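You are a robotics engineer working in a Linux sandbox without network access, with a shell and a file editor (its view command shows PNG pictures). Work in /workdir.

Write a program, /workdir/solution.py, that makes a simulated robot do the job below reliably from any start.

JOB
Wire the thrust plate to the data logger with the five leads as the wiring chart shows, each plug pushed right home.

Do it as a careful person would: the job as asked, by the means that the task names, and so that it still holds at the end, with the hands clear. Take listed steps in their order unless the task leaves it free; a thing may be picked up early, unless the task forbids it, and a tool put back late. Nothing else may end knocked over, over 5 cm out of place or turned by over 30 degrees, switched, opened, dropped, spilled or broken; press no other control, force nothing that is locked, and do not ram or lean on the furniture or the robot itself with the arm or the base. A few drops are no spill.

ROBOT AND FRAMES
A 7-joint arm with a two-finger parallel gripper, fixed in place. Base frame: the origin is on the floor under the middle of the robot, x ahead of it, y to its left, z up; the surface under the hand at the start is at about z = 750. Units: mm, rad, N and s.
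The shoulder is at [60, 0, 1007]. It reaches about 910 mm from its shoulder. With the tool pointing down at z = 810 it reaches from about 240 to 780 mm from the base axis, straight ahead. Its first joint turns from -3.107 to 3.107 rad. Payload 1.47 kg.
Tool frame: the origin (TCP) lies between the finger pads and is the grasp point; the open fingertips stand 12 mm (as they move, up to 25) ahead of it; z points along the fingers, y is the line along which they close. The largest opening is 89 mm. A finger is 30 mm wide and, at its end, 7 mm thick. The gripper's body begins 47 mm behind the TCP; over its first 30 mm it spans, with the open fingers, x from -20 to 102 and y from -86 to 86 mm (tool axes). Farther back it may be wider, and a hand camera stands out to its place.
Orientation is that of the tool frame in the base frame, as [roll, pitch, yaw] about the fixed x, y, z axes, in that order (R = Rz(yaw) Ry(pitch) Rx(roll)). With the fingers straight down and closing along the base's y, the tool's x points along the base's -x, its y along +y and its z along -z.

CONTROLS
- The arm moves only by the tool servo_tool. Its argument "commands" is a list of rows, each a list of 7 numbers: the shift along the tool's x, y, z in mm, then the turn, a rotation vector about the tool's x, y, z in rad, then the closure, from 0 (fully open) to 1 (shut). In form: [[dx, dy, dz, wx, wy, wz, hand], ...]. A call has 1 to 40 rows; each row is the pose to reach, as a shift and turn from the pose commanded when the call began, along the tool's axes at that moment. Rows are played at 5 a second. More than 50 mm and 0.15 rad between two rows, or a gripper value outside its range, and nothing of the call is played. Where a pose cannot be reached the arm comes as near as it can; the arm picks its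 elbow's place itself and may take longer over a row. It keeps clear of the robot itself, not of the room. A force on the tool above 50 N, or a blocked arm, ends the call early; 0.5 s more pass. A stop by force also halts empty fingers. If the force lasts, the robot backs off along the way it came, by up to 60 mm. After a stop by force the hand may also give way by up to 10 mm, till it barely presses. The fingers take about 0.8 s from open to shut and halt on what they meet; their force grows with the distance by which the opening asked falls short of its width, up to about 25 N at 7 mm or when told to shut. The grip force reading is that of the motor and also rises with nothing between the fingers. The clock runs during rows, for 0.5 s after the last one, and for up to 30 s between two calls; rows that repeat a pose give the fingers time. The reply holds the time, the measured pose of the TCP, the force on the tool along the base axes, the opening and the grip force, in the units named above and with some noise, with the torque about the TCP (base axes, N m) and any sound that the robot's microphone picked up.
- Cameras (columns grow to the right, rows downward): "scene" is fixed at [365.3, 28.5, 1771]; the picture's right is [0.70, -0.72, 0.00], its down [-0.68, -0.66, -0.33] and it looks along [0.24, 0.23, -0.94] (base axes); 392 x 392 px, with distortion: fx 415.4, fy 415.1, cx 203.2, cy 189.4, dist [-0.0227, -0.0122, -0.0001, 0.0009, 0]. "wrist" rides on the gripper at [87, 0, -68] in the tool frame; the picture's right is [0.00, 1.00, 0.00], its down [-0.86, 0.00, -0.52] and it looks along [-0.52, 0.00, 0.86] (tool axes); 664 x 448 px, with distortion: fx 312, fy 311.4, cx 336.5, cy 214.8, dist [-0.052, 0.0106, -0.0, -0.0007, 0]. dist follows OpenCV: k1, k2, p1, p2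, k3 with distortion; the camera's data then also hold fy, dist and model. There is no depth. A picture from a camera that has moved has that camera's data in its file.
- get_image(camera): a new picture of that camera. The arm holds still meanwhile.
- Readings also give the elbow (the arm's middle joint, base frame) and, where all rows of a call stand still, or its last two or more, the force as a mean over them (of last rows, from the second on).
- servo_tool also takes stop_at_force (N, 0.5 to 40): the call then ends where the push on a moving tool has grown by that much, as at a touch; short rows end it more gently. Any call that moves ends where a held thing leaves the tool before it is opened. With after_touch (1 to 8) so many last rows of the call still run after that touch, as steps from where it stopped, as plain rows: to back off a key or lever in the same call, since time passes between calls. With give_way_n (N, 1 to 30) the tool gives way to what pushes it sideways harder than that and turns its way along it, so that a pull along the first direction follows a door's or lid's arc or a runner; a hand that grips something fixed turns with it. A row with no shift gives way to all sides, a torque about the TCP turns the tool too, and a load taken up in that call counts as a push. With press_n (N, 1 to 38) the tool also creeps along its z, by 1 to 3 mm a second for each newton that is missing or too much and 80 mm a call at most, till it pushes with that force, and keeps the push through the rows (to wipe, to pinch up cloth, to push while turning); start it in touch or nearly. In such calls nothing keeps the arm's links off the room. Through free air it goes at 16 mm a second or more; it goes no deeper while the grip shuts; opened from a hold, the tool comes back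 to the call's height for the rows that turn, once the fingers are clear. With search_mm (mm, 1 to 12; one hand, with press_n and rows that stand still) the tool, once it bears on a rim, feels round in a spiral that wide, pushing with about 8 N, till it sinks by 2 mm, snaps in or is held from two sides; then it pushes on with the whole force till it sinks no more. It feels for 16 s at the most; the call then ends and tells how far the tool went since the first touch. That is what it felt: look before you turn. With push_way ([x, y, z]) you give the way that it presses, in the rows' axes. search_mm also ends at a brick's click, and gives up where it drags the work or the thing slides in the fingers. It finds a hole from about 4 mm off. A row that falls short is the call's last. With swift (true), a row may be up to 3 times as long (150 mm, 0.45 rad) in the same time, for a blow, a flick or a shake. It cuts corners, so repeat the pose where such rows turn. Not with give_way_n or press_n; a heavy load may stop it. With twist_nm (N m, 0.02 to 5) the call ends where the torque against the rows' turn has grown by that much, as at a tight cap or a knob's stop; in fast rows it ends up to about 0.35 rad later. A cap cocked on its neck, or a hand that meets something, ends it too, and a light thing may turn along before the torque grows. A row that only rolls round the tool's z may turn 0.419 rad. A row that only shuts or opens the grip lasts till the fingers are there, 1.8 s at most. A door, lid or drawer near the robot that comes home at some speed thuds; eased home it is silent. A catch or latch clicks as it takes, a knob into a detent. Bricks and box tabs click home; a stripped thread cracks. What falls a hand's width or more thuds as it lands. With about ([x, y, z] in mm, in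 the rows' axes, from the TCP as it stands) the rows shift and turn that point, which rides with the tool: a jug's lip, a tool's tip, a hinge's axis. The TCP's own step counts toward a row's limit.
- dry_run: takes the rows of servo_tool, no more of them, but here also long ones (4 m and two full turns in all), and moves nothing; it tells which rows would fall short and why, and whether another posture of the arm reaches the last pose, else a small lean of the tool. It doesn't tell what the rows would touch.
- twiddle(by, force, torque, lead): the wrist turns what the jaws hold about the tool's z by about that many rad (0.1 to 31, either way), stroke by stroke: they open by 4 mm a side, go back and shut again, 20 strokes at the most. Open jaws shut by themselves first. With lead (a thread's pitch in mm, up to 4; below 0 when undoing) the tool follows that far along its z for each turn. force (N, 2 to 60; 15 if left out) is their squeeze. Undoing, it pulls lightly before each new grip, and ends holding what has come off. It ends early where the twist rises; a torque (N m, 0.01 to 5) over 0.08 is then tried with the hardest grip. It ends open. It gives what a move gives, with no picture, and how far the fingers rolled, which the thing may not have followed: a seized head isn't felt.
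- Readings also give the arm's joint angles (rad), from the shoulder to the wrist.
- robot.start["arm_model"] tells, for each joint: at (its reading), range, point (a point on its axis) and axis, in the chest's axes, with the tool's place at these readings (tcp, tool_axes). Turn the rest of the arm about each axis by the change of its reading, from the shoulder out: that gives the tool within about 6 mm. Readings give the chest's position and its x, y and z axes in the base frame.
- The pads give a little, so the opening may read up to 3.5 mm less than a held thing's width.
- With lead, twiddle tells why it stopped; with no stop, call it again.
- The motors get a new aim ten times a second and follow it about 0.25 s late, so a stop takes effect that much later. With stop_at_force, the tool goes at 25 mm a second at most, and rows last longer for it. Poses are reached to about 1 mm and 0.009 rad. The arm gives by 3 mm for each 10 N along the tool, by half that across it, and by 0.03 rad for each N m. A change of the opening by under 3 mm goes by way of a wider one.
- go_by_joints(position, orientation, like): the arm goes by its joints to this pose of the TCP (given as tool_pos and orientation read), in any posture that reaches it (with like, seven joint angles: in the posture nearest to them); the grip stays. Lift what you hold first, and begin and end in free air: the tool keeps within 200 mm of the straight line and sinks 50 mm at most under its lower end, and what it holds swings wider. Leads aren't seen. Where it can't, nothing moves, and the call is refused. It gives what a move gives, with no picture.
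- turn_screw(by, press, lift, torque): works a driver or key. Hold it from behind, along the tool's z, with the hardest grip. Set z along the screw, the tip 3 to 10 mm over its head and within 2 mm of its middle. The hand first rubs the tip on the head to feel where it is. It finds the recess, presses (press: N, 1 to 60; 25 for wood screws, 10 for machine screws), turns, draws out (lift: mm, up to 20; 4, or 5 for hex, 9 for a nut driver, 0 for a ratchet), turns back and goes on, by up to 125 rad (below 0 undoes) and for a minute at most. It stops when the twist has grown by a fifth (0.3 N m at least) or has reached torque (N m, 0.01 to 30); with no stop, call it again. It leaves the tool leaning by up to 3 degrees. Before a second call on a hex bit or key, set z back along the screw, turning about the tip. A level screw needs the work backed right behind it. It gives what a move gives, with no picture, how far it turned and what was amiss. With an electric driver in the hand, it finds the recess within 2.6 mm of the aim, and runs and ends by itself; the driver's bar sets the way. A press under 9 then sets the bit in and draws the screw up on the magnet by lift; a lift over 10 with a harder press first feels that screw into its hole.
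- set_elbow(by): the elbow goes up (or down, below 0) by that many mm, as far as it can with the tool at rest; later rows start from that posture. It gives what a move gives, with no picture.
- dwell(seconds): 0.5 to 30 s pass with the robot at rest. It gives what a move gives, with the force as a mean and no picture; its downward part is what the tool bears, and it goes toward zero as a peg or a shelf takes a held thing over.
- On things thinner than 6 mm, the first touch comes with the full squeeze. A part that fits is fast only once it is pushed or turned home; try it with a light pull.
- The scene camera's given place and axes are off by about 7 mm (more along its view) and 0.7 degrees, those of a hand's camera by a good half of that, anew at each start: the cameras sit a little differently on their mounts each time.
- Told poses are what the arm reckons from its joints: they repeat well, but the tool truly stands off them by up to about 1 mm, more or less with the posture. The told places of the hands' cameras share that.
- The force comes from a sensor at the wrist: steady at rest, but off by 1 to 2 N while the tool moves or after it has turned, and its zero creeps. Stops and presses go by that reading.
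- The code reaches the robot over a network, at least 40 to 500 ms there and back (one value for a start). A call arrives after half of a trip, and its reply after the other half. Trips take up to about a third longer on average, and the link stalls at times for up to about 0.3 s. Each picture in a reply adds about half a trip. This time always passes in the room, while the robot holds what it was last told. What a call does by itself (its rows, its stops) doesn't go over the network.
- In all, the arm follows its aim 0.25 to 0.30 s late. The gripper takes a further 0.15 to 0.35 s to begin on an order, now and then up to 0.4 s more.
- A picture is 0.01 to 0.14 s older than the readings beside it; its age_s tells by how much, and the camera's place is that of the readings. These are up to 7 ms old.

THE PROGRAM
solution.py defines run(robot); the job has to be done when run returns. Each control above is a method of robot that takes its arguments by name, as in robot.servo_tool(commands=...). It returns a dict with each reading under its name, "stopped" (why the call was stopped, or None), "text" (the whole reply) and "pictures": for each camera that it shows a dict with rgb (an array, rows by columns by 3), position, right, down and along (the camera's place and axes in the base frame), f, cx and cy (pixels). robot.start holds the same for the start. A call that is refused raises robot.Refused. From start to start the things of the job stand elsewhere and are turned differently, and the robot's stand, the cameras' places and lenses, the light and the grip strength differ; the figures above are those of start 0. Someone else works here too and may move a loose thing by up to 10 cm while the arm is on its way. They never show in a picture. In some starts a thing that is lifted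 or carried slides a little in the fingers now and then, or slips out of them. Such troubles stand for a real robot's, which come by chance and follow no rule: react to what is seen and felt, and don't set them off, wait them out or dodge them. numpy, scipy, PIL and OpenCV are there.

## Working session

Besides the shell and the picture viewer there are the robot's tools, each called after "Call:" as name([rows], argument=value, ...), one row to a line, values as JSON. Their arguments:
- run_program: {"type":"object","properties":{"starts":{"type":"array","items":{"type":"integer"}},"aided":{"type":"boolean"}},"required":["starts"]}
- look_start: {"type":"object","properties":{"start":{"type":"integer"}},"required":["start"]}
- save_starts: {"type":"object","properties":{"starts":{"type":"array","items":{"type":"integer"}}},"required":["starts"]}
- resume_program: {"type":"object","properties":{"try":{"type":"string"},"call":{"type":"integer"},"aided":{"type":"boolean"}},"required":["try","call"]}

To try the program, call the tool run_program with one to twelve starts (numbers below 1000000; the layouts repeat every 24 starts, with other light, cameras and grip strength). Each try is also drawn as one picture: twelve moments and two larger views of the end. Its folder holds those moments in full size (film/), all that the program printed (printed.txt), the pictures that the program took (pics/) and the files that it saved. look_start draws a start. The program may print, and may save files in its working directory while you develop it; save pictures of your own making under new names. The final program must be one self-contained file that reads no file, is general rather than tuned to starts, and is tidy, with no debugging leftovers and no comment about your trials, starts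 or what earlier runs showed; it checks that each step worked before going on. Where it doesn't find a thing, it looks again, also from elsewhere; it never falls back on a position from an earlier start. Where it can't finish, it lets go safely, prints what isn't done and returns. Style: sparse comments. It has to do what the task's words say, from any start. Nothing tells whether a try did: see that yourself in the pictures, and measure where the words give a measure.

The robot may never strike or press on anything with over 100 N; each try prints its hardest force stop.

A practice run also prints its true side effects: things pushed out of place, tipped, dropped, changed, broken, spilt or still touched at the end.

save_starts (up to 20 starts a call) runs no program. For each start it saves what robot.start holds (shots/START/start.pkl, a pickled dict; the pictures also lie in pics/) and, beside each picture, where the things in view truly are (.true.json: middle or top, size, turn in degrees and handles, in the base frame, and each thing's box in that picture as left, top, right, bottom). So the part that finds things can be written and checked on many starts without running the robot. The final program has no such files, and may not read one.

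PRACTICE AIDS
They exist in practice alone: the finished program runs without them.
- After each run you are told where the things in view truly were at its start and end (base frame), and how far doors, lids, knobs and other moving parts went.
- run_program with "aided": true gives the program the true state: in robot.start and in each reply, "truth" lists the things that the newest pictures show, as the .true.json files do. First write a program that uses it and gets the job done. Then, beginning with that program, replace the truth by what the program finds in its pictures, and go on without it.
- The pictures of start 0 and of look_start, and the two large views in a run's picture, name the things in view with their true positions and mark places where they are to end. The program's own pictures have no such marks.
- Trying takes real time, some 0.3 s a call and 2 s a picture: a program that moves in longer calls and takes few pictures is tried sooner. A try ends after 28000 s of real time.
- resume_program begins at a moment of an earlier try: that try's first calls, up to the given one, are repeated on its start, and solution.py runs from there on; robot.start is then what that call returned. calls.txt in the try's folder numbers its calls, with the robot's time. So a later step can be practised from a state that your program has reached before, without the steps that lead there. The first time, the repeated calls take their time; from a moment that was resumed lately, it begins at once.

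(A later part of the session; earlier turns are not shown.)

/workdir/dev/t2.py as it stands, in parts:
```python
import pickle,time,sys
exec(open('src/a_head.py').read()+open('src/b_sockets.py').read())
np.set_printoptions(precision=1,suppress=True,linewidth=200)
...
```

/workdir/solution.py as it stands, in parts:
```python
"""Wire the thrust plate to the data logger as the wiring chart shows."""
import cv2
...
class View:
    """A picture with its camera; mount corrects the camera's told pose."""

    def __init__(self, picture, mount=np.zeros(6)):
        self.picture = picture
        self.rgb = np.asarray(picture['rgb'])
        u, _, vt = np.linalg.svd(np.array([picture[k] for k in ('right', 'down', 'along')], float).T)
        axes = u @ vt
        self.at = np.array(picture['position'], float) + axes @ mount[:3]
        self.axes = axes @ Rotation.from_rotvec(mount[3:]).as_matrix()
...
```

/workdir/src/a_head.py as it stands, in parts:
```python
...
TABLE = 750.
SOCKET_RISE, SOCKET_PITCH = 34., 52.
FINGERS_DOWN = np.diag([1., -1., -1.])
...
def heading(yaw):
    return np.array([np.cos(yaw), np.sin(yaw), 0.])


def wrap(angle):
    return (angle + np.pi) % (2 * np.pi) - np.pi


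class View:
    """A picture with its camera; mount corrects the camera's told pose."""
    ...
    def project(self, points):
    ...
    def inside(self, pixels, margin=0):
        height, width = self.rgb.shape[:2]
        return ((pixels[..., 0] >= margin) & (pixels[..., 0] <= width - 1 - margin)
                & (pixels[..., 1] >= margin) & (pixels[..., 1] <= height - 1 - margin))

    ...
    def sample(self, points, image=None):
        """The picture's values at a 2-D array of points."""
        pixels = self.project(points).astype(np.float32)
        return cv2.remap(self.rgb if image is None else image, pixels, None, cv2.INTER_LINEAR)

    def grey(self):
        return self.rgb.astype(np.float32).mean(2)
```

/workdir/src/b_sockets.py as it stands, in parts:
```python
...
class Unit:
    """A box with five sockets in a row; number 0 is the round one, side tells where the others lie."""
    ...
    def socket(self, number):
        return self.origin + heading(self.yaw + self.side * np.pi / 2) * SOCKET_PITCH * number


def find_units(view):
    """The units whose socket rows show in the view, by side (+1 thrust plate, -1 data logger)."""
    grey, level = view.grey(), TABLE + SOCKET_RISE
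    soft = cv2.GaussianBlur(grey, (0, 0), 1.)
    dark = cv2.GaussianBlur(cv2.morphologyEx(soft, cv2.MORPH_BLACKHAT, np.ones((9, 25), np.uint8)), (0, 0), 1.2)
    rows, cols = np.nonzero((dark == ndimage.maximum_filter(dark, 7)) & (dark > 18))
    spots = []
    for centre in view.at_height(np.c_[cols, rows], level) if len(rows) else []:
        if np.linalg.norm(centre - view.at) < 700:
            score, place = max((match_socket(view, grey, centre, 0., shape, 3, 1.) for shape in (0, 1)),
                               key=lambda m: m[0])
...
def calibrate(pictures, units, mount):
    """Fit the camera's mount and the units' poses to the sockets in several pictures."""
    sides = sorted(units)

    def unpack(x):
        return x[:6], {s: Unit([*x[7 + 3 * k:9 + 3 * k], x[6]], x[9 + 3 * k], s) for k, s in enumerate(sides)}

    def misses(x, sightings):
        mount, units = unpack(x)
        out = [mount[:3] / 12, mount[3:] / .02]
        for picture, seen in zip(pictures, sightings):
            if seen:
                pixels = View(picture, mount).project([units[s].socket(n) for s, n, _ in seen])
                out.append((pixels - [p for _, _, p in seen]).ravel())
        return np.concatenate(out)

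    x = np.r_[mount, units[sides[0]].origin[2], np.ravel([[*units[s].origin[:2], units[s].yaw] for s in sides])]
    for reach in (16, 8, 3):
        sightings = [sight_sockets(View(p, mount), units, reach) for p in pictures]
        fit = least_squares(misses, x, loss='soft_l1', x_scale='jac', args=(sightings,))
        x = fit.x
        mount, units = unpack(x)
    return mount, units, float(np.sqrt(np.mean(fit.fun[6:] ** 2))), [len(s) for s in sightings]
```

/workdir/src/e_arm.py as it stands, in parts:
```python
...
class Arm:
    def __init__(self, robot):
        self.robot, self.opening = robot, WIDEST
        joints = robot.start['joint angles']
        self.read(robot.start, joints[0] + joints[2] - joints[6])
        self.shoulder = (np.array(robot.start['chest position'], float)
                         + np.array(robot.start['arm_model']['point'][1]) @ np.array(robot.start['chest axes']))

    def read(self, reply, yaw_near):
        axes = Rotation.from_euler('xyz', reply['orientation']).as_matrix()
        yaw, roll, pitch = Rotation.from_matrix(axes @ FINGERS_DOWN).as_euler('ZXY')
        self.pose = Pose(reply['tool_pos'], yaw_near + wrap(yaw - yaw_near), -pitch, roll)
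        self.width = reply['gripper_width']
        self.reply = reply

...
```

View /workdir/view/cl.png

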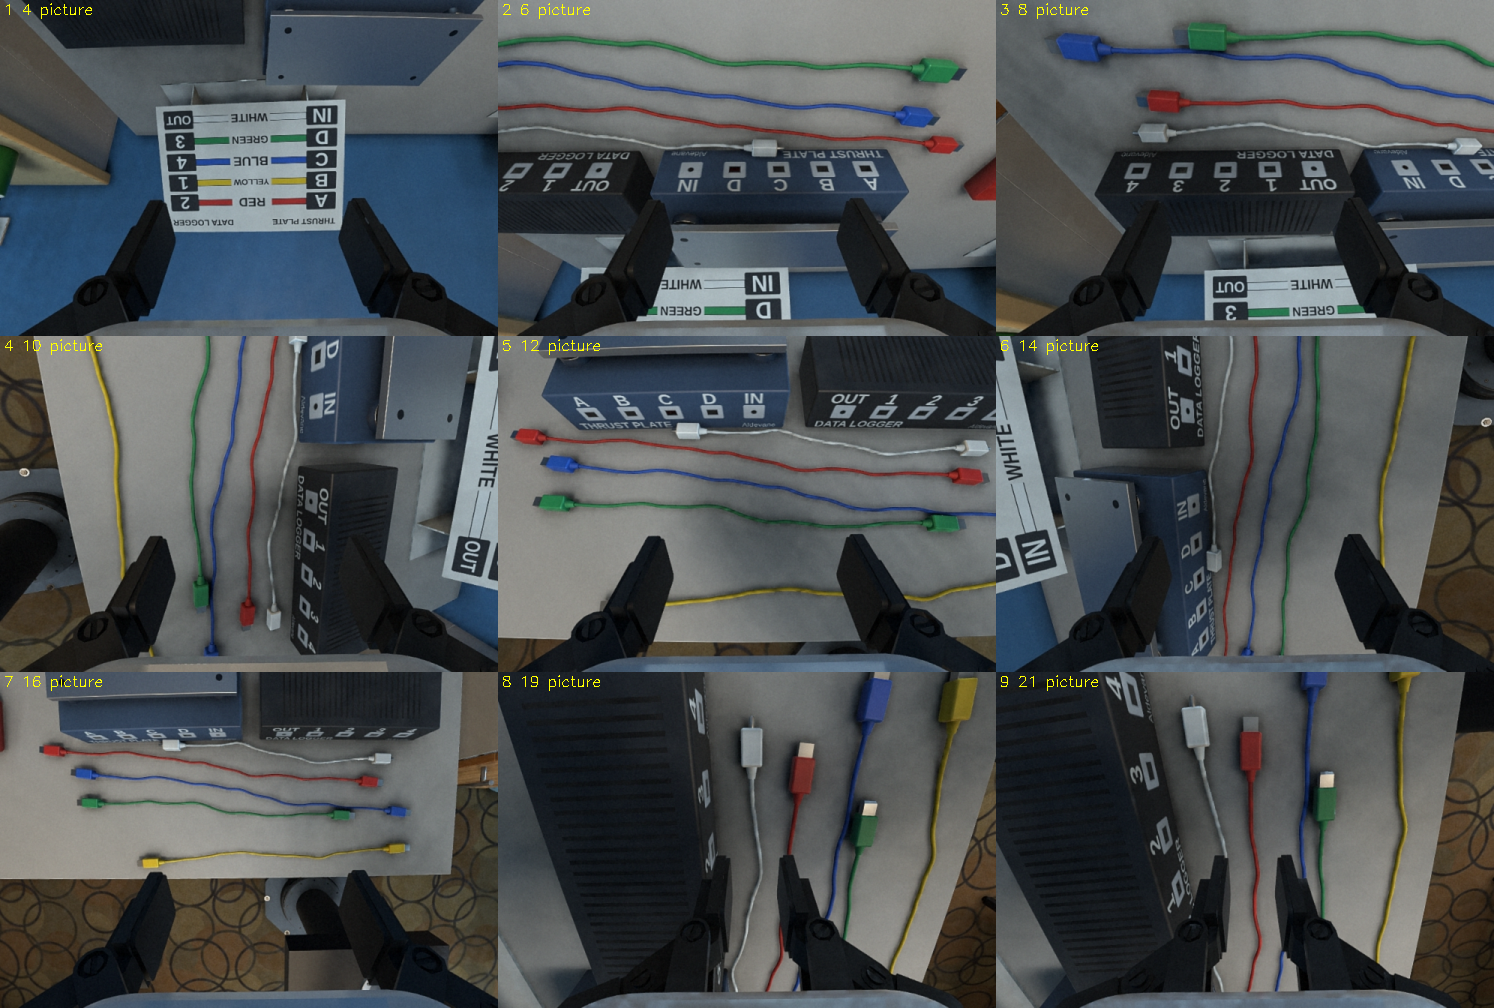

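```bash
cd /workdir && python3 - <<'E'
s=open('src/b_sockets.py').read()
s=s.replace("""        return x[:6], {s: Unit([*x[7 + 3 * k:9 + 3 * k], x[6]], x[9 + 3 * k], s) for k, s in enumerate(sides)}""",
"""        return x[:6], {s: Unit([*x[6 + 3 * k:8 + 3 * k], SOCKET_LEVEL], x[8 + 3 * k], s) for k, s in enumerate(sides)}""")
s=s.replace("x = np.r_[mount, units[sides[0]].origin[2], np.ravel(","x = np.r_[mount, np.ravel(")
s=s.replace("grey, level = view.grey(), TABLE + SOCKET_RISE","grey, level = view.grey(), SOCKET_LEVEL")
open('src/b_sockets.py','w').write(s)
s=open('src/a_head.py').read()
s=s.replace("SOCKET_RISE, SOCKET_PITCH = 34., 52.","SOCKET_LEVEL, SOCKET_PITCH = TABLE + 34., 52.")
open('src/a_head.py','w').write(s)
E
cat > dev/lib.py <<'E'
import pickle,glob,os,sys,numpy as np,cv2
G={}
exec(compile(''.join(open(f).read() for f in sorted(glob.glob('/workdir/src/*.py'))),'src','exec'),G)
globals().update({k:v for k,v in G.items() if not k.startswith('__')})
np.set_printoptions(precision=1,suppress=True,linewidth=200)
def load(run): return pickle.load(open(f'/workdir/runs/{run}/log.pkl','rb'))
def runname(s): return ('004' if s<12 else '010')+f'_start{s}'
def pic(l): return l['pictures']['wrist']
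def true_plugs(log):
    T={}
    for l in log:
        for t in l['truth']:
            if t['name'].endswith('plug'): T[t['name'].split()[0],round(t['centre'][1]/20)]=t
    out=[]
    for (c,_),t in T.items():
        if not any(c==o[0] and np.linalg.norm(o[1]-t['centre'])<5 for o in out): out.append((c,np.array(t['centre']),wrap(np.radians(t['yaw'])-np.pi/2)))
    return out
def calib(s):
    return pickle.load(open('/workdir/dev/calib.pkl','rb'))[s]
def mkunits(u): return {s:Unit(*v) for s,v in u.items()}
E
cat > dev/t3.py <<'E'
from lib import *
C={}
for s in range(24):
    log=load(runname(s)); U=find_units(View(pic(log[0])))
    idx=[0,1,2,3,4] if s<12 else [0,2,3,4,5,6]
    m,U2,rms,n=calibrate([pic(log[i]) for i in idx],U,np.zeros(6))
    C[s]=(m,{k:(u.origin,u.yaw,u.side) for k,u in U2.items()})
    err=lambda U2:np.array([U2[k].socket(j)[:2]-[round((U2[-1].origin[0]-32)/50)*50+32,round((U2[-1].origin[1]-34)/50)*50+34+(112+52*j if k>0 else -52*j)] for k in (1,-1) for j in (4,0)]).ravel()
    print(s,U2[-1].origin[:2].round(0),m[:3],m[3:]*1000,'%.2f'%rms,n,np.abs(err(U2)).max().round(2),end=' | ')
    if s>=12:
        for sub in ([0,2,3],[0,2,3,4],[0,2,3,4,7]):
            m3,U3,_,_=calibrate([pic(log[i]) for i in sub],U,np.zeros(6)); print(np.abs(err(U3)).max().round(1),m3[:3]-m[:3],end=' ')
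    print()
pickle.dump(C,open('/workdir/dev/calib.pkl','wb'))
E
cd dev && time python3 t3.py
```

```text
0 [633. 133.] [-2.5  4.  -2.3] [-0.1  0.2  2.1] 0.11 [10, 8, 9, 9, 7] 1.46 | 
1 [580. 234.] [ 2.3 -0.2 -3.2] [ 0.6 -2.3  4.2] 0.39 [10, 9, 7, 8, 5] 3.29 | 
2 [632. 183.] [ 0.   1.8 -5.9] [-5.4 -2.3 -2.4] 0.14 [10, 9, 9, 8, 6] 1.67 | 
3 [532. 133.] [-1.1 -2.1 -2. ] [-2.3  1.6 -3.6] 0.11 [10, 6, 8, 6, 4] 0.84 | 
4 [583. 185.] [-3.3 -1.4  1.8] [-0.3  4.  -7.1] 0.17 [10, 8, 7, 8, 6] 1.08 | 
5 [532. 284.] [ 2.3 -3.1  7.3] [-3.  -2.4  0.5] 0.10 [10, 8, 5, 6, 4] 0.35 | 
6 [634. 134.] [-1.9 -0.7  5.3] [-1.8  4.1 -5.6] 0.19 [10, 8, 9, 9, 7] 2.18 | 
7 [631. 183.] [ 0.7  0.1 -7.1] [-5.2  6.5 -2.6] 0.08 [10, 9, 9, 8, 6] 0.93 | 
8 [581. 233.] [ 2.8  1.8 -4.9] [-2.8 10.1 -4.3] 0.15 [10, 9, 7, 8, 5] 1.43 | 
9 [582. 184.] [ 1.4  4.6 -1.1] [ 0.9  4.3 -1.4] 0.13 [10, 8, 8, 8, 6] 0.82 | 
10 [581. 184.] [-1.  -0.9  1.7] [ 2.1 -0.3  2. ] 0.12 [10, 8, 8, 8, 6] 1.08 | 
11 [632. 184.] [-1.3  0.8 -2.5] [-5.3  2.8  7.9] 0.15 [10, 9, 9, 8, 6] 0.3 | 
12 [582. 233.] [-1.7  1.8  0.9] [-3.   1.9  3.6] 0.16 [10, 7, 7, 6, 9, 6] 0.98 | 1.2 [ 1.6 -0.5 -0.8] 1.2 [-0.4  0.1  0. ] 1.2 [-0.4  0.1  0. ] 
13 [581. 234.] [  3.7  -0.2 -14.7] [-1.4  3.3  0.1] 0.17 [10, 7, 7, 6, 9, 7] 1.71 | 4.1 [-3.8  0.4  0.9] 1.7 [ 0.1 -0.1  0.1] 1.7 [ 0.1 -0.1  0.1] 
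14 [581. 184.] [-2.8 -1.   7.1] [ 5.7  6.5 -2.1] 0.17 [10, 7, 7, 5, 8, 5] 1.36 | 3.2 [ 2.8 -0.1  0. ] 1.7 [-0.3 -0.1 -0.1] 1.7 [-0.3 -0.1 -0.1] 
15 [533. 133.] [ 1.8 -1.3 -4.7] [-6.4 -1.2  3.9] 0.16 [10, 7, 7, 6, 9, 6] 2.15 | 1.9 [-1.3 -0.6 -0.4] 1.8 [-0.1 -0.4 -0.1] 1.8 [-0.1 -0.4 -0.1] 
16 [582. 233.] [-2.5  1.8 -7.5] [-5.8  3.2  9.2] 0.17 [10, 7, 7, 6, 9, 6] 0.98 | 2.1 [ 2.8 -0.3 -0.5] 0.7 [ 0. -0. -0.] 0.7 [ 0. -0. -0.] 
17 [582. 233.] [3.8 1.9 4.8] [4.7 0.4 1.3] 0.09 [10, 7, 7, 6, 9, 6] 0.98 | 4.9 [-3.7 -0.2 -0.5] 1.0 [ 0.1 -0.   0. ] 1.0 [ 0.1 -0.   0. ] 
18 [581. 284.] [-1.   3.4 -1. ] [ 9.4 -5.9 -1.2] 0.26 [10, 7, 7, 6, 8, 6] 2.17 | 1.7 [1.2 1.1 1.7] 2.3 [ 0.2 -0.2 -0.4] 2.3 [ 0.2 -0.2 -0.4] 
19 [583. 233.] [ 0.1  1.4 -0. ] [2.5 4.3 4.5] 0.15 [10, 7, 7, 6, 9, 6] 0.91 | 1.4 [-0.1  0.3  0.5] 0.9 [-0.3  0.   0. ] 0.9 [-0.3  0.   0. ] 
20 [631. 184.] [2.3 1.  3.1] [ 3.6  9.6 -1.5] 0.20 [10, 7, 7, 6, 9, 6] 1.54 | 3.3 [-2.5 -0.1 -0.4] 1.3 [ 0.2  0.1 -0. ] 1.3 [ 0.2  0.1 -0. ] 
21 [581. 184.] [ 5.3  0.3 -3. ] [-3.6 -2.7  0.8] 0.16 [10, 7, 7, 6, 9, 6] 1.53 | 5.8 [-5.7 -0.2  0.1] 1.5 [-0.2 -0.2 -0.1] 1.5 [-0.2 -0.2 -0.1] 
22 [630. 183.] [-2.2  1.2  7.6] [ 4.   1.4 -2.4] 0.38 [10, 7, 7, 6, 8, 6] 2.43 | 2.4 [ 2.4 -0.4 -0.6] 2.5 [-0.3 -0.2 -0.4] 2.5 [-0.3 -0.2 -0.4] 
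23 [582. 182.] [ 2.7 -2.2  8.6] [-0.9  2.9  7.5] 0.21 [10, 7, 7, 6, 9, 5] 1.81 | 4.4 [-2.6  0.2  0.3] 1.7 [ 0.1 -0.1 -0.2] 1.7 [ 0.1 -0.1 -0.2] 
real	2m7.002s
user	2m6.440s
sys	0m0.661s
```

```bash
cd /workdir && python3 - <<'E'
s=open('src/b_sockets.py').read()
s=s.replace("""        return x[:6], {s: Unit([*x[6 + 3 * k:8 + 3 * k], SOCKET_LEVEL], x[8 + 3 * k], s) for k, s in enumerate(sides)}""",
"""        return x[:6], {s: Unit([*x[7 + 3 * k:9 + 3 * k], x[6]], x[9 + 3 * k], s) for k, s in enumerate(sides)}""")
s=s.replace("x = np.r_[mount, np.ravel(","x = np.r_[mount, SOCKET_LEVEL, np.ravel(")
s=s.replace("out = [mount[:3] / 12, mount[3:] / .02]","out = [mount[:3] / 12, mount[3:] / .02, [(x[6] - SOCKET_LEVEL) * .7]]")
s=s.replace("fit.fun[6:]","fit.fun[7:]")
open('src/b_sockets.py','w').write(s)
s=open('dev/t3.py').read()
s=s.replace("else [0,2,3,4,5,6]","else [0,2,3,4]").replace("if s>=12:","if 0:").replace("U2[-1].origin[:2].round(0),m[:3],m[3:]*1000,","U2[-1].origin,np.array([U2[1].yaw,U2[-1].yaw])*1000,")
open('dev/t3.py','w').write(s)
E
cat > dev/t4.py <<'E'
from lib import *
rows={}
for s in range(24):
    log=load(runname(s)); m,U=calib(s); U=mkunits(U); P=true_plugs(log)
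    v=View(pic(log[5 if s<12 else 7]),m); c=(U[1].origin+U[-1].origin)/2
    X,Y=np.meshgrid(np.arange(-220,-20,4.),np.arange(-300,300,4.)); pts=np.stack([X+c[0],Y+c[1],X*0+750],-1)
    tab=np.median(v.sample(pts).reshape(-1,3),0)
    out=[]
    for col,p,yaw in P:
        a,b=np.meshgrid(np.arange(-8,8.1,2),np.arange(-4,4.1,2)); q=p+a[...,None]*heading(yaw)+b[...,None]*heading(yaw+np.pi/2); q[...,2]=762
        if not v.inside(v.project(q),2).all(): continue
        n=np.median(v.sample(q).reshape(-1,3),0)/tab
        if n.max()<.3: continue
        rows.setdefault(col,[]).append(n)
        if col=='white':
            g=v.sample(np.stack([p[0]+np.meshgrid(np.arange(-60,60,3.),np.arange(-60,60,3.))[0],p[1]+np.meshgrid(np.arange(-60,60,3.),np.arange(-60,60,3.))[1],np.full((40,40),750.)],-1)).reshape(-1,3)/tab
            g=g[(g.min(1)>.5)&(g.max(1)<g.min(1)*1.2)]
            out.append((n.round(2).tolist(),round(float(n.mean()/np.median(g)),2)))
    print(s,tab,out)
np.set_printoptions(precision=2)
for col,n in rows.items():
    n=np.array(n); ch=n/n.sum(1,keepdims=True)-1/3
    u=(ch[:,0]-ch[:,1])/2**.5; w=(ch[:,0]+ch[:,1]-2*ch[:,2])/6**.5
    print(col,len(n),np.median(n,0),'hue',np.percentile(np.degrees(np.arctan2(w,u)),[0,10,50,90,100]),'sat',np.percentile(np.hypot(u,w),[0,10,50,90,100]),'sum',np.percentile(n.sum(1),[0,50,100]))
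E
cd dev && python3 t3.py | awk '{printf "%s%s", $0, (NR%2?"   ":"\n")}' && python3 t4.py
```

```text
0 [632.5 132.5 784.1] [-0.8 -1.1] 0.11 [10, 8, 9, 9, 7] 1.45 |    1 [580.7 233.4 783. ] [7.8 2.1] 0.37 [10, 9, 7, 8, 5] 3.27 | 
2 [632.4 182.6 783.8] [-1.5 -1.7] 0.14 [10, 9, 9, 8, 6] 1.69 |    3 [531.8 133.1 783.7] [-0. -1.] 0.10 [10, 6, 8, 6, 4] 0.87 | 
4 [582.7 185.  784.7] [0.3 0.6] 0.14 [10, 8, 7, 8, 6] 1.16 |    5 [532.1 284.3 784.1] [1.7 0.8] 0.10 [10, 8, 5, 5, 4] 0.33 | 
6 [633.6 134.2 784.9] [3.9 0.8] 0.15 [10, 8, 9, 9, 7] 1.81 |    7 [631.5 183.2 783.9] [-0.5  0.9] 0.08 [10, 9, 9, 8, 6] 0.94 | 
8 [581.  232.6 784.1] [ 0.4 -0.4] 0.15 [10, 9, 7, 8, 5] 1.41 |    9 [581.7 184.  784. ] [1.3 0.8] 0.13 [10, 8, 8, 8, 6] 0.82 | 
10 [581.4 183.8 783.5] [1.8 0.3] 0.08 [10, 8, 8, 8, 6] 1.07 |    11 [632. 184. 784.] [ 0.9 -0.2] 0.15 [10, 9, 9, 8, 6] 0.31 | 
12 [582.  232.9 784.2] [-0.2 -1.5] 0.09 [10, 7, 7, 6] 1.19 |    13 [580.7 234.  783.7] [-3.6 -1.3] 0.10 [10, 7, 7, 6] 1.59 | 
14 [580.4 183.9 784.2] [-0.2  0. ] 0.13 [10, 7, 7, 5] 1.82 |    15 [533.  133.3 784.2] [-2.4 -2.7] 0.09 [10, 7, 7, 6] 1.74 | 
16 [581.8 233.3 783.9] [-0.6 -1.1] 0.08 [10, 7, 7, 6] 0.7 |    17 [582.1 233.  783.9] [0.3 0.3] 0.08 [10, 7, 7, 6] 1.04 | 
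18 [580.3 283.8 783.8] [-1.3 -2.6] 0.11 [10, 7, 7, 6] 2.22 |    19 [582.6 233.3 784. ] [-1.1 -1.1] 0.13 [10, 7, 7, 6] 0.86 | 
20 [631.2 183.5 783.8] [-1.7 -2. ] 0.11 [10, 7, 7, 6] 1.25 |    21 [580.7 183.6 784.2] [0.8 0.2] 0.09 [10, 7, 7, 6] 1.64 | 
22 [629.9 182.4 784.3] [ 0.  -2.5] 0.13 [10, 7, 7, 6] 2.62 |    23 [582.1 182.4 784.1] [-2.4 -2.4] 0.11 [10, 7, 7, 6] 1.71 | 
0 [115. 124. 128.] [([1.51, 1.56, 1.59], 1.45), ([1.39, 1.46, 1.5], 1.59)]
1 [124. 115. 107.] [([1.57, 1.6, 1.63], 1.61), ([1.35, 1.41, 1.47], 1.54)]
2 [160. 162. 152.] [([1.5, 1.52, 1.55], 1.5), ([1.23, 1.3, 1.34], 1.46)]
3 [124. 120. 115.] [([1.48, 1.52, 1.52], 1.45), ([1.35, 1.43, 1.48], 1.59)]
4 [136. 126. 111.] [([1.53, 1.57, 1.63], 1.51), ([1.23, 1.3, 1.39], 1.68)]
5 [140. 147. 143.] [([1.54, 1.55, 1.56], 1.65), ([1.31, 1.36, 1.42], 1.52)]
6 [124. 120. 109.] [([1.51, 1.55, 1.6], 1.62), ([1.38, 1.45, 1.51], 1.56)]
7 [166.  153.5 140. ] [([1.49, 1.55, 1.6], 1.46), ([1.34, 1.41, 1.49], 1.62)]
8 [156. 163. 154.] [([1.38, 1.44, 1.48], 1.34), ([1.15, 1.23, 1.3], 1.61)]
9 [133. 125. 111.] [([1.59, 1.63, 1.66], 1.5), ([1.26, 1.34, 1.41], 1.6)]
10 [130.  124.  116.5] [([1.57, 1.62, 1.66], 1.52), ([1.29, 1.38, 1.46], 1.67)]
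11 [122. 118. 111.] [([1.6, 1.64, 1.69], 1.58), ([1.3, 1.36, 1.41], 1.6)]
12 [119. 113. 105.] [([1.56, 1.61, 1.66], 1.61), ([1.26, 1.33, 1.4], 1.66)]
13 [144. 132. 116.] [([1.54, 1.62, 1.68], 1.52), ([1.18, 1.27, 1.36], 1.62)]
14 [135. 130. 118.] [([1.57, 1.61, 1.65], 1.55), ([1.28, 1.35, 1.43], 1.49)]
15 [137. 129. 112.] [([1.27, 1.33, 1.38], 1.36), ([1.24, 1.3, 1.36], 1.36)]
16 [126. 125. 122.] [([1.4, 1.46, 1.48], 1.36), ([1.19, 1.28, 1.35], 1.59)]
17 [130.  119.5 103. ] [([1.52, 1.59, 1.64], 1.59), ([1.21, 1.29, 1.38], 1.58)]
18 [128. 122. 112.] [([1.51, 1.55, 1.59], 1.61), ([1.28, 1.35, 1.43], 1.57)]
19 [145. 143. 132.] [([1.37, 1.41, 1.45], 1.37), ([1.21, 1.27, 1.35], 1.46)]
20 [141. 141. 127.] [([1.57, 1.6, 1.64], 1.5), ([1.36, 1.42, 1.48], 1.71)]
21 [149. 142. 124.] [([1.54, 1.58, 1.64], 1.53), ([1.21, 1.29, 1.39], 1.5)]
22 [146. 136. 118.] [([1.59, 1.66, 1.71], 1.47), ([1.27, 1.35, 1.44], 1.58)]
23 [124. 120. 112.] [([1.54, 1.59, 1.63], 1.45), ([1.31, 1.39, 1.46], 1.54)]
white 48 [1.38 1.43 1.48] hue [-153.4  -128.61 -121.15 -116.85 -114.4 ] sat [0.   0.01 0.02 0.03 0.03] sum [3.67 4.28 4.96]
red 48 [1.26 0.37 0.37] hue [28.53 29.36 31.5  33.31 36.48] sat [0.24 0.32 0.35 0.36 0.4 ] sum [1.35 1.95 2.63]
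green 48 [0.34 0.93 0.6 ] hue [-179.27 -177.88  169.33  178.98  179.97] sat [0.09 0.16 0.21 0.23 0.24] sum [1.39 1.89 2.85]
blue 47 [0.32 0.6  1.27] hue [-107.44 -106.86 -105.99 -101.76  -93.44] sat [0.11 0.19 0.31 0.33 0.34] sum [1.83 2.17 3.32]
yellow 46 [1.38 1.2  0.36] hue [67.5  78.5  80.61 81.85 84.5 ] sat [0.13 0.23 0.26 0.27 0.3 ] sum [0.89 2.91 3.97]
```

```bash
cd /workdir && cat > src/b_sockets.py <<'E'


# Sockets

def bezel_pattern(round_hole, step):
    u, v = grid(17, 14, step)
    outer = np.maximum(np.abs(u) - 13, np.abs(v) - 12)
    hole = np.hypot(u, v) - 3.1 if round_hole else np.maximum(np.abs(u) - 6.6, np.abs(v) - 4.8)
    return soft_inside(np.maximum(outer, -hole), 2.5)


def match_socket(view, centre, yaw, round_hole, reach, step):
    return view.match(view.grey, bezel_pattern(round_hole, step), centre, heading(yaw + np.pi / 2), UP, reach, step)


class Unit:
    """A box with five sockets in a row; number 0 is the round one, side tells where the others lie."""

    def __init__(self, origin, yaw, side):
        self.origin, self.yaw, self.side = np.array(origin, float), yaw, side
        self.inward, self.left = heading(yaw), heading(yaw + np.pi / 2)

    def socket(self, number):
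        return self.origin + self.left * self.side * SOCKET_PITCH * number

    def distance(self, points):
        """How far points are from the box, and on the thrust plate from its raised top."""
        middle = self.socket(2)
        local = (np.asarray(points) - [*middle[:2], TABLE]) @ np.array([self.inward, self.left, UP]).T
        blocks = [(0, 143, 69)] + [(36, 150, 96)] * (self.side > 0)
        return np.min([box_distance(local - [front + 100, 0, 0], (100, half, top)) for front, half, top in blocks], 0)


def find_units(view):
    """The units whose socket rows show in the view, by side (+1 thrust plate, -1 data logger)."""
    soft = cv2.GaussianBlur(view.grey, (0, 0), 1.)
    dark = cv2.GaussianBlur(cv2.morphologyEx(soft, cv2.MORPH_BLACKHAT, np.ones((9, 25), np.uint8)), (0, 0), 1.2)
    spots = []
    for pixel in peaks(dark, 7, 18):
        centre = view.at_height(pixel, SOCKET_LEVEL)
        if np.linalg.norm(centre - view.at) < 700:
            score, place = max((match_socket(view, centre, 0., shape, 3, 1.) for shape in (0, 1)), key=lambda m: m[0])
            place = view.at_height(view.project(place), SOCKET_LEVEL)
            if score > .55 and all(np.linalg.norm(place - s) > 10 for s in spots):
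                spots.append(place)
    best = {}
    for a in spots:
        for b in spots:
            gap = b - a
            steps = round(gap[1] / SOCKET_PITCH)
            if not 1 <= steps <= 4 or abs(np.linalg.norm(gap) / steps - SOCKET_PITCH) > 3:
                continue
            yaw = np.arctan2(gap[1], gap[0]) - np.pi / 2
            scores = {(k, shape): match_socket(view, a + gap * k / steps, yaw, shape, 3, 1.)[0]
                      for k in range(steps - 4, 5) for shape in (0, 1)}
            for first in range(steps - 4, 1):
                for side, end in ((1, first), (-1, first + 4)):
                    row = [scores[k, int(k == end)] for k in range(first, first + 5)]
                    other = [scores[k, int(k != end)] for k in range(first, first + 5)]
                    if (np.greater(row, other).all() and min(row) > .55
                            and np.mean(row) > best.get(side, (.7,))[0]):
                        best[side] = np.mean(row), Unit(a + gap * end / steps, yaw, side)
    return {side: unit for side, (_, unit) in best.items()}


def sight_sockets(view, units, reach):
    seen = []
    for side, unit in units.items():
        for number in range(5):
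            centre = unit.socket(number)
            ray = centre - view.at
            if ray @ unit.inward > .33 * np.linalg.norm(ray):
                score, place = match_socket(view, centre, unit.yaw, number == 0, reach, .5)
                if score > .78:
                    seen.append((side, number, view.project(place)))
    return seen


def calibrate(pictures, units):
    """Fit the camera's mount and the units' poses to the sockets in several pictures."""
    sides = sorted(units)

    def unpack(x):
        return x[:6], {s: Unit([*x[7 + 3 * k:9 + 3 * k], x[6]], x[9 + 3 * k], s) for k, s in enumerate(sides)}

    def misses(x, sightings):
        mount, units = unpack(x)
        out = [mount[:3] / 12, mount[3:] / .02, [(x[6] - SOCKET_LEVEL) * .7]]
        for picture, seen in zip(pictures, sightings):
            if seen:
                pixels = View(picture, mount).project([units[s].socket(n) for s, n, _ in seen])
                out.append((pixels - [p for _, _, p in seen]).ravel())
        return np.concatenate(out)

    x = np.r_[np.zeros(6), SOCKET_LEVEL, np.ravel([[*units[s].origin[:2], units[s].yaw] for s in sides])]
    for reach in (16, 8, 3):
        sightings = [sight_sockets(View(p, x[:6]), units, reach) for p in pictures]
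        fit = least_squares(misses, x, loss='soft_l1', x_scale='jac', args=(sightings,))
        x = fit.x
        mount, units = unpack(x)
    sound = sum(len(seen) >= 3 for seen in sightings) >= 4 and np.sqrt(np.mean(fit.fun[7:] ** 2)) < .6
    return mount, units, sound
E
cat > src/a_head.py <<'E'
"""Wire the thrust plate to the data logger as the wiring chart shows."""
from functools import cached_property, lru_cache
from itertools import product

import cv2
import numpy as np
from scipy import ndimage
from scipy.optimize import least_squares, linear_sum_assignment
from scipy.spatial.transform import Rotation

UP = np.array([0., 0., 1.])
TABLE = 750.
SOCKET_LEVEL, SOCKET_PITCH = TABLE + 34., 52.
SOCKET_NAMES = {1: ('IN', 'D', 'C', 'B', 'A'), -1: ('OUT', '1', '2', '3', '4')}
PLUG_LENGTH, PLUG_WIDTH, PLUG_HEIGHT = 28., 17., 15.
PLUG_LEVEL = TABLE + PLUG_HEIGHT / 2
TINTS = {'red': (1.26, .37, .37), 'yellow': (1.38, 1.2, .36), 'green': (.34, .93, .6), 'blue': (.32, .6, 1.27)}
FINGERS_DOWN = np.diag([1., -1., -1.])
WIDEST = 88.9
CAMERA = np.array([87., 0., -68.])


def heading(yaw):
    return np.array([np.cos(yaw), np.sin(yaw), 0.])


def wrap(angle):
    return (angle + np.pi) % (2 * np.pi) - np.pi


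def grid(half_u, half_v, step):
    return np.meshgrid(np.arange(-half_u, half_u + step / 2, step), np.arange(-half_v, half_v + step / 2, step))


def patch(centre, along, across, half_u, half_v, step):
    u, v = grid(half_u, half_v, step)
    return centre + u[..., None] * along + v[..., None] * across


def soft_inside(distance, blur):
    return np.clip(.5 - distance / blur, 0, 1).astype(np.float32)


def box_distance(points, half_sizes):
    excess = np.abs(points) - half_sizes
    return np.linalg.norm(np.maximum(excess, 0), axis=-1) + np.minimum(excess.max(-1), 0)


def peaks(image, size, floor):
    """Column and row of the local maxima above floor, the highest first."""
    rows, cols = np.nonzero((image == ndimage.maximum_filter(image, size)) & (image > floor))
    return np.c_[cols, rows][np.argsort(-image[rows, cols])]


def vertex(line, k):
    if not 0 < k < len(line) - 1:
        return k
    return k + .5 * (line[k - 1] - line[k + 1]) / min(line[k - 1] - 2 * line[k] + line[k + 1], -1e-9)


class View:
    """A picture with its camera; mount corrects the camera's told pose."""

    def __init__(self, picture, mount=np.zeros(6)):
        self.rgb = np.asarray(picture['rgb'])
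        u, _, vt = np.linalg.svd(np.array([picture[k] for k in ('right', 'down', 'along')], float).T)
        axes = u @ vt
        self.at = np.array(picture['position'], float) + axes @ mount[:3]
        self.axes = axes @ Rotation.from_rotvec(mount[3:]).as_matrix()
        self.K = np.array([[picture['f'], 0, picture['cx']],
                           [0, picture.get('fy', picture['f']), picture['cy']], [0, 0, 1.]])
        self.dist = np.array(picture.get('dist', np.zeros(5)), float)

    @cached_property
    def grey(self):
        return self.rgb.astype(np.float32).mean(2)

    def project(self, points):
        q = (np.asarray(points, float) - self.at) @ self.axes
        depth = np.maximum(q[..., 2], 1e-3)
        x, y = np.clip(q[..., 0] / depth, -1.6, 1.6), np.clip(q[..., 1] / depth, -1.6, 1.6)
        k1, k2, p1, p2, k3 = self.dist
        r2 = x * x + y * y
        k = 1 + r2 * (k1 + r2 * (k2 + r2 * k3))
        return np.stack([self.K[0, 0] * (x * k + 2 * p1 * x * y + p2 * (r2 + 2 * x * x)) + self.K[0, 2],
                         self.K[1, 1] * (y * k + p1 * (r2 + 2 * y * y) + 2 * p2 * x * y) + self.K[1, 2]], -1)

    def shows(self, points):
        pixels = self.project(points)
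        return ((pixels >= 0) & (pixels <= np.array(self.rgb.shape[1::-1]) - 1)).all(-1)

    def rays(self, pixels):
        pixels = np.asarray(pixels, float)
        flat = cv2.undistortPoints(pixels.reshape(-1, 1, 2), self.K, self.dist).reshape(pixels.shape)
        return np.concatenate([flat, np.ones_like(flat[..., :1])], -1) @ self.axes.T

    def at_height(self, pixels, z):
        rays = self.rays(pixels)
        return self.at + rays * ((z - self.at[2]) / np.minimum(rays[..., 2], -1e-3))[..., None]

    def sample(self, image, points):
        """The image's values at a 2-D array of points."""
        return cv2.remap(image, self.project(points).astype(np.float32), None, cv2.INTER_LINEAR)

    def match(self, image, pattern, centre, along, across, reach, step):
        """How well a flat pattern shows within reach of centre, and where."""
        half_v, half_u = (np.array(pattern.shape) - 1) * step / 2
        if not self.shows(patch(centre, along * half_u, across * half_v, 1, 1, 2)).all():
            return -1., centre
        values = self.sample(image, patch(centre, along, across, half_u + reach, half_v + reach, step))
        score = cv2.matchTemplate(values, pattern, cv2.TM_CCOEFF_NORMED)
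        row, col = np.unravel_index(score.argmax(), score.shape)
        return float(score[row, col]), (centre + along * (vertex(score[row], col) * step - reach)
                                        + across * (vertex(score[:, col], row) * step - reach))
E
cat > src/d_plugs.py <<'E'


# Plugs and cables

def chroma(rgb):
    rgb = np.asarray(rgb, np.float32)
    return (rgb - rgb.mean(-1, keepdims=True)) / (rgb.sum(-1, keepdims=True) + .25)


@lru_cache
def plug_pattern(step, front=21):
    """A plug's body, neck and first bit of cable from above; the body's middle is 6 mm ahead of the pattern's."""
    u, v = grid(27, 15, step)
    u = u - 6
    body = np.maximum(np.abs(u) - PLUG_LENGTH / 2, np.abs(v) - PLUG_WIDTH / 2)
    tail = np.maximum(u, np.abs(v) - np.interp(u, [-26, -25, -14], [2., 2.8, 4.2]))
    return soft_inside(np.minimum(body, tail), 2.5)


class Plug:
    def __init__(self, colour, at, yaw, score=1.):
        self.colour, self.at, self.yaw, self.score = colour, np.array(at, float), yaw, score
        self.along, self.across = heading(yaw), heading(yaw + np.pi / 2)

    def distance(self, points):
        local = (np.asarray(points) - self.at) @ np.array([self.along, self.across, UP]).T
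        return np.minimum(box_distance(local, (PLUG_LENGTH / 2, PLUG_WIDTH / 2, PLUG_HEIGHT / 2)),
                          box_distance(local, (26, 5, 4.5)))


class TableView(View):
    """A view of the table in front of the units, with a map of each lead's colour."""

    def __init__(self, picture, mount, units):
        super().__init__(picture, mount)
        height, width = self.grey.shape
        ground = self.at_height(np.dstack(np.meshgrid(np.arange(width), np.arange(height))), TABLE)
        middle, inward = (units[1].origin + units[-1].origin) / 2, units[1].inward
        depth, side = (middle - ground) @ inward, np.abs((ground - middle) @ units[1].left)
        self.free = (np.minimum(*(unit.distance(ground) for unit in units.values())) > 0) & (depth > -90)
        lit = self.free & (depth > 10) & (depth < 220) & (side < 340) & (self.grey > 60)
        light = self.rgb / np.median(self.rgb[lit if lit.any() else self.grey > 0], 0).astype(np.float32)
        tint, level = chroma(light), light.mean(2)
        strength = np.linalg.norm(tint, axis=2)
        self.maps = {}
        for colour, rgb in TINTS.items():
            ideal = chroma(rgb)
            share = tint @ ideal / np.linalg.norm(ideal)
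            off = np.sqrt(np.maximum(strength ** 2 - share ** 2, 0))
            self.maps[colour] = np.clip((share - 1.6 * off) / np.linalg.norm(ideal) * 1.25 - .08, 0, 1)
        self.scale = self.K[0, 0] / (self.at[2] - TABLE)
        self.bare = self.free & (strength < .04) & (level > .5)
        plain = (self.bare & (level < 1.35)).astype(np.float32)
        size = (int(45 * self.scale) | 1,) * 2
        usual = (cv2.blur(cv2.blur(level * plain, size), size) + .01) / (cv2.blur(cv2.blur(plain, size), size) + .01)
        self.maps['white'] = np.clip((light.min(2) / usual - 1.06) / .25, 0, 1).astype(np.float32)

    def share(self, colour, centre, yaw, half_length, half_width):
        points = patch(centre, heading(yaw), heading(yaw + np.pi / 2), half_length, half_width, 1.)
        return float(self.sample(self.maps[colour], points).mean())

    def fit(self, colour, at, yaws, reach, step, image):
        fits = [self.match(image, plug_pattern(step), at - 6 * heading(yaw), heading(yaw), heading(yaw + np.pi / 2),
                           reach, step) for yaw in yaws]
        scores = [score for score, _ in fits]
        k = int(np.argmax(scores))
        yaw = np.interp(vertex(scores, k), range(len(yaws)), yaws)
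        return Plug(colour, fits[k][1] + 6 * heading(yaws[k]), wrap(yaw), scores[k])

    def plugs(self, colour):
        """What looks like a plug of this colour lying on the table, the likeliest first."""
        image = self.maps[colour] * self.free
        found = []
        for pixel in peaks(cv2.GaussianBlur(image, (0, 0), 5 * self.scale), int(20 * self.scale) | 1, .4)[:12]:
            at = self.at_height(pixel, PLUG_LEVEL + 2)
            plug = self.fit(colour, at, np.arange(24) * np.pi / 12, 9, 1.5, image)
            plug = self.fit(colour, plug.at, plug.yaw + np.linspace(-.24, .24, 9), 3, .75, image)
            if plug.score > .6 and self.share(colour, plug.at, plug.yaw, 11, 6) > .45:
                plug.at[2] = PLUG_LEVEL
                found.append(plug)
        found.sort(key=lambda plug: -plug.score)
        return [plug for k, plug in enumerate(found)
                if all(np.linalg.norm(plug.at - other.at) > 16 for other in found[:k])]
E
cat > dev/t5.py <<'E'
from lib import *
import time
np.set_printoptions(precision=2)
fine=[];coarse=[];neg=[]
for s in range(24):
    log=load(runname(s)); m,U=calib(s); U=mkunits(U); P=true_plugs(log)
    if s==3: P=[(c,p,wrap(y+np.pi) if c=='white' else y) for c,p,y in P]
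    if s==14: P=[(c,p,np.sign(p[1]-200)*1.5 if c=='white' else y) for c,p,y in P]
    for i in ([5] if s<12 else range(7,len(log))):
        t=time.time(); v=TableView(pic(log[i]),m,U); over=i in (5,7)
        for col in ('white','red','green','blue','yellow'):
            F=v.plugs(col); used=set()
            for c,p,y in P:
                if c!=col: continue
                k=[j for j,f in enumerate(F) if np.linalg.norm(f.at-p)<10]
                if k:
                    f=F[k[0]]; used.add(k[0]); e=[(f.at-p)@heading(y),(f.at-p)@heading(y+np.pi/2),np.degrees(wrap(f.yaw-y)),f.score,col=='white',s]
                    if over: coarse.append(e)
                    elif np.linalg.norm((p-v.at)[:2])<15: fine.append(e)
                    if abs(e[2])>15 and over: print(s,i,col,'yaw',np.array(e))
                elif over or np.linalg.norm((p-v.at)[:2])<15: print(s,i,col,'MISS',p,v.project(p))
            for j,f in enumerate(F):
                if j not in used: print(s,i,col,'FALSE',f.at,'%.2f'%f.score,v.project(f.at))
print(time.time()-t)
for n,E in (('coarse',coarse),('fine',fine)):
    E=np.array(E)
    for w in (0,1): print(n,w,(E[:,4]==w).sum(),'\n',np.percentile(E[E[:,4]==w][:,:4],[0,10,50,90,100],axis=0).T)
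E
cd dev && time python3 t5.py
```

```text
0 5 red MISS [594. 423. 757.] [206.07 129.75]
0 5 red MISS [ 570. -165.  757.] [602.52 145.79]
1 5 white FALSE [ 614.55 -145.61  757.5 ] 0.70 [585.47 118.78]
3 5 white FALSE [284.94 189.56 757.5 ] 0.69 [363.64 344.64]
3 5 yellow yaw [ 8.51  1.65 77.    0.69  0.    3.  ]
3 5 yellow MISS [328.  -3. 758.] [495.76 315.1 ]
4 5 yellow MISS [353. 438. 757.] [192.84 296.58]
5 5 white FALSE [282.55 203.49 757.5 ] 0.71 [355.19 350.13]
5 5 white FALSE [ 570.76 -102.17  757.5 ] 0.70 [565.67 148.44]
5 5 white FALSE [282.83 166.64 757.5 ] 0.67 [381.18 349.83]
5 5 white FALSE [ 604.56 -101.42  757.5 ] 0.65 [564.69 125.32]
5 5 green MISS [416. 575. 757.] [ 98.41 255.2 ]
5 5 green FALSE [416.81 551.94 757.5 ] 0.73 [113.36 254.81]
5 5 blue MISS [370. 600. 757.] [ 82.27 286.55]
5 5 blue MISS [312.  14. 757.] [487.49 328.23]
5 5 blue FALSE [370.08 589.9  757.5 ] 0.79 [ 88.59 286.67]
6 5 red MISS [549. 484. 757.] [159.18 159.94]
6 5 red MISS [ 548. -105.  757.] [564.42 163.69]
8 5 green MISS [370. 486. 758.] [157.19 280.53]
8 5 blue MISS [464. 608. 757.] [ 78.26 216.01]
8 5 blue FALSE [462.54 597.13 757.5 ] 0.86 [ 84.95 217.03]
10 5 blue FALSE [ 154.19 -144.26  757.5 ] 0.62 [589.72 429.36]
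13 7 white FALSE [ 77.38 147.01 757.5 ] 0.74 [421.64 435.08]
13 8 white FALSE [529.97 391.35 757.5 ] 0.71 [343.96 419.48]
13 8 white FALSE [406.22 342.07 757.5 ] 0.68 [480.28 376.71]
13 9 white FALSE [494.88 312.66 757.5 ] 0.86 [339.61 419.89]
13 9 white FALSE [465.87 311.02 757.5 ] 0.85 [369.55 419.6 ]
13 9 white FALSE [526.05 315.6  757.5 ] 0.62 [307.38 420.83]
13 10 white FALSE [434.52 230.74 757.5 ] 0.72 [368.4  405.23]
13 10 white FALSE [339.05 200.73 757.5 ] 0.72 [473.75 376.5 ]
13 10 white FALSE [512.   247.79 757.5 ] 0.67 [287.98 420.35]
14 8 white FALSE [343.78 262.64 757.5 ] 0.66 [495.61 398.09]
15 7 white FALSE [ 67.02  56.77 757.5 ] 0.69 [423.12 414.96]
15 10 white FALSE [577.34 174.22 757.5 ] 0.66 [ 43.88 360.72]
16 7 white FALSE [ 76.78 164.55 757.5 ] 0.81 [418.41 428.09]
16 7 white FALSE [ 91.36  55.05 757.5 ] 0.60 [488.41 417.08]
16 8 white FALSE [513.51 324.83 757.5 ] 0.80 [379.55 413.5 ]
16 9 white FALSE [483.59 350.89 757.5 ] 0.82 [391.65 413.19]
16 9 white FALSE [516.5  347.26 757.5 ] 0.75 [356.81 413.59]
18 10 white FALSE [614.6 321.4 757.5] 0.69 [ 81.18 409.03]
18 10 white FALSE [394.66 266.26 757.5 ] 0.64 [316.32 368.85]
21 10 white FALSE [610.39 223.85 757.5 ] 0.71 [ 93.89 414.42]
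22 11 green FALSE [520.84 448.3  757.5 ] 0.60 [200.31 114.45]
23 9 white FALSE [606.69 220.27 757.5 ] 0.69 [135.97 407.05]
23 10 white FALSE [619.67 223.34 757.5 ] 0.62 [ 56.6  384.34]
0.9715001583099365
coarse 0 181 
 [[-9.46 -3.01 -0.21  1.74  8.51]
 [-3.11 -1.78  0.    1.32  4.16]
 [-3.52 -1.23  0.15  1.39 77.  ]
 [ 0.69  0.88  0.91  0.95  0.97]]
coarse 1 48 
 [[ 0.13  0.99  2.48  4.42  5.97]
 [-3.56 -2.13 -0.05  2.    3.01]
 [-9.09 -2.5  -0.36  2.37  3.03]
 [ 0.86  0.91  0.95  0.96  0.97]]
fine 0 48 
 [[-3.12 -2.23 -1.05 -0.08  0.7 ]
 [-2.09 -1.68 -0.14  1.08  1.87]
 [-1.93 -0.84 -0.18  0.49  1.69]
 [ 0.94  0.96  0.97  0.98  0.98]]
fine 1 24 
 [[  -0.59   -0.07    0.78    1.84    2.39]
 [  -3.34   -1.73    0.09    1.33    2.37]
 [-179.87   -1.8    -0.14    1.03    1.28]
 [   0.87    0.91    0.94    0.96    0.96]]
real	2m3.118s
user	1m55.617s
sys	0m7.626s
```

```bash
cd /workdir/dev && cat > t6.py <<'E'
from lib import *
ims=[]
for s,i in eval(sys.argv[1]):
    log=load(runname(s)); m,U=calib(s); U=mkunits(U)
    v=TableView(pic(log[i]),m,U)
    M=sum(v.maps[c][...,None]*np.array(b) for c,b in dict(red=(0,0,255),yellow=(0,255,255),green=(0,255,0),blue=(255,80,0),white=(255,255,255)).items())
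    M=np.clip(M,0,255)*np.where(v.free,1,.3)[...,None]
    ims.append(np.hstack([v.rgb[...,::-1],M.astype(np.uint8)]))
cv2.imwrite('../view/maps.png',np.vstack(ims))
E
python3 t6.py "[(0,5),(5,5),(16,9)]"
```

```text
(no output)
```

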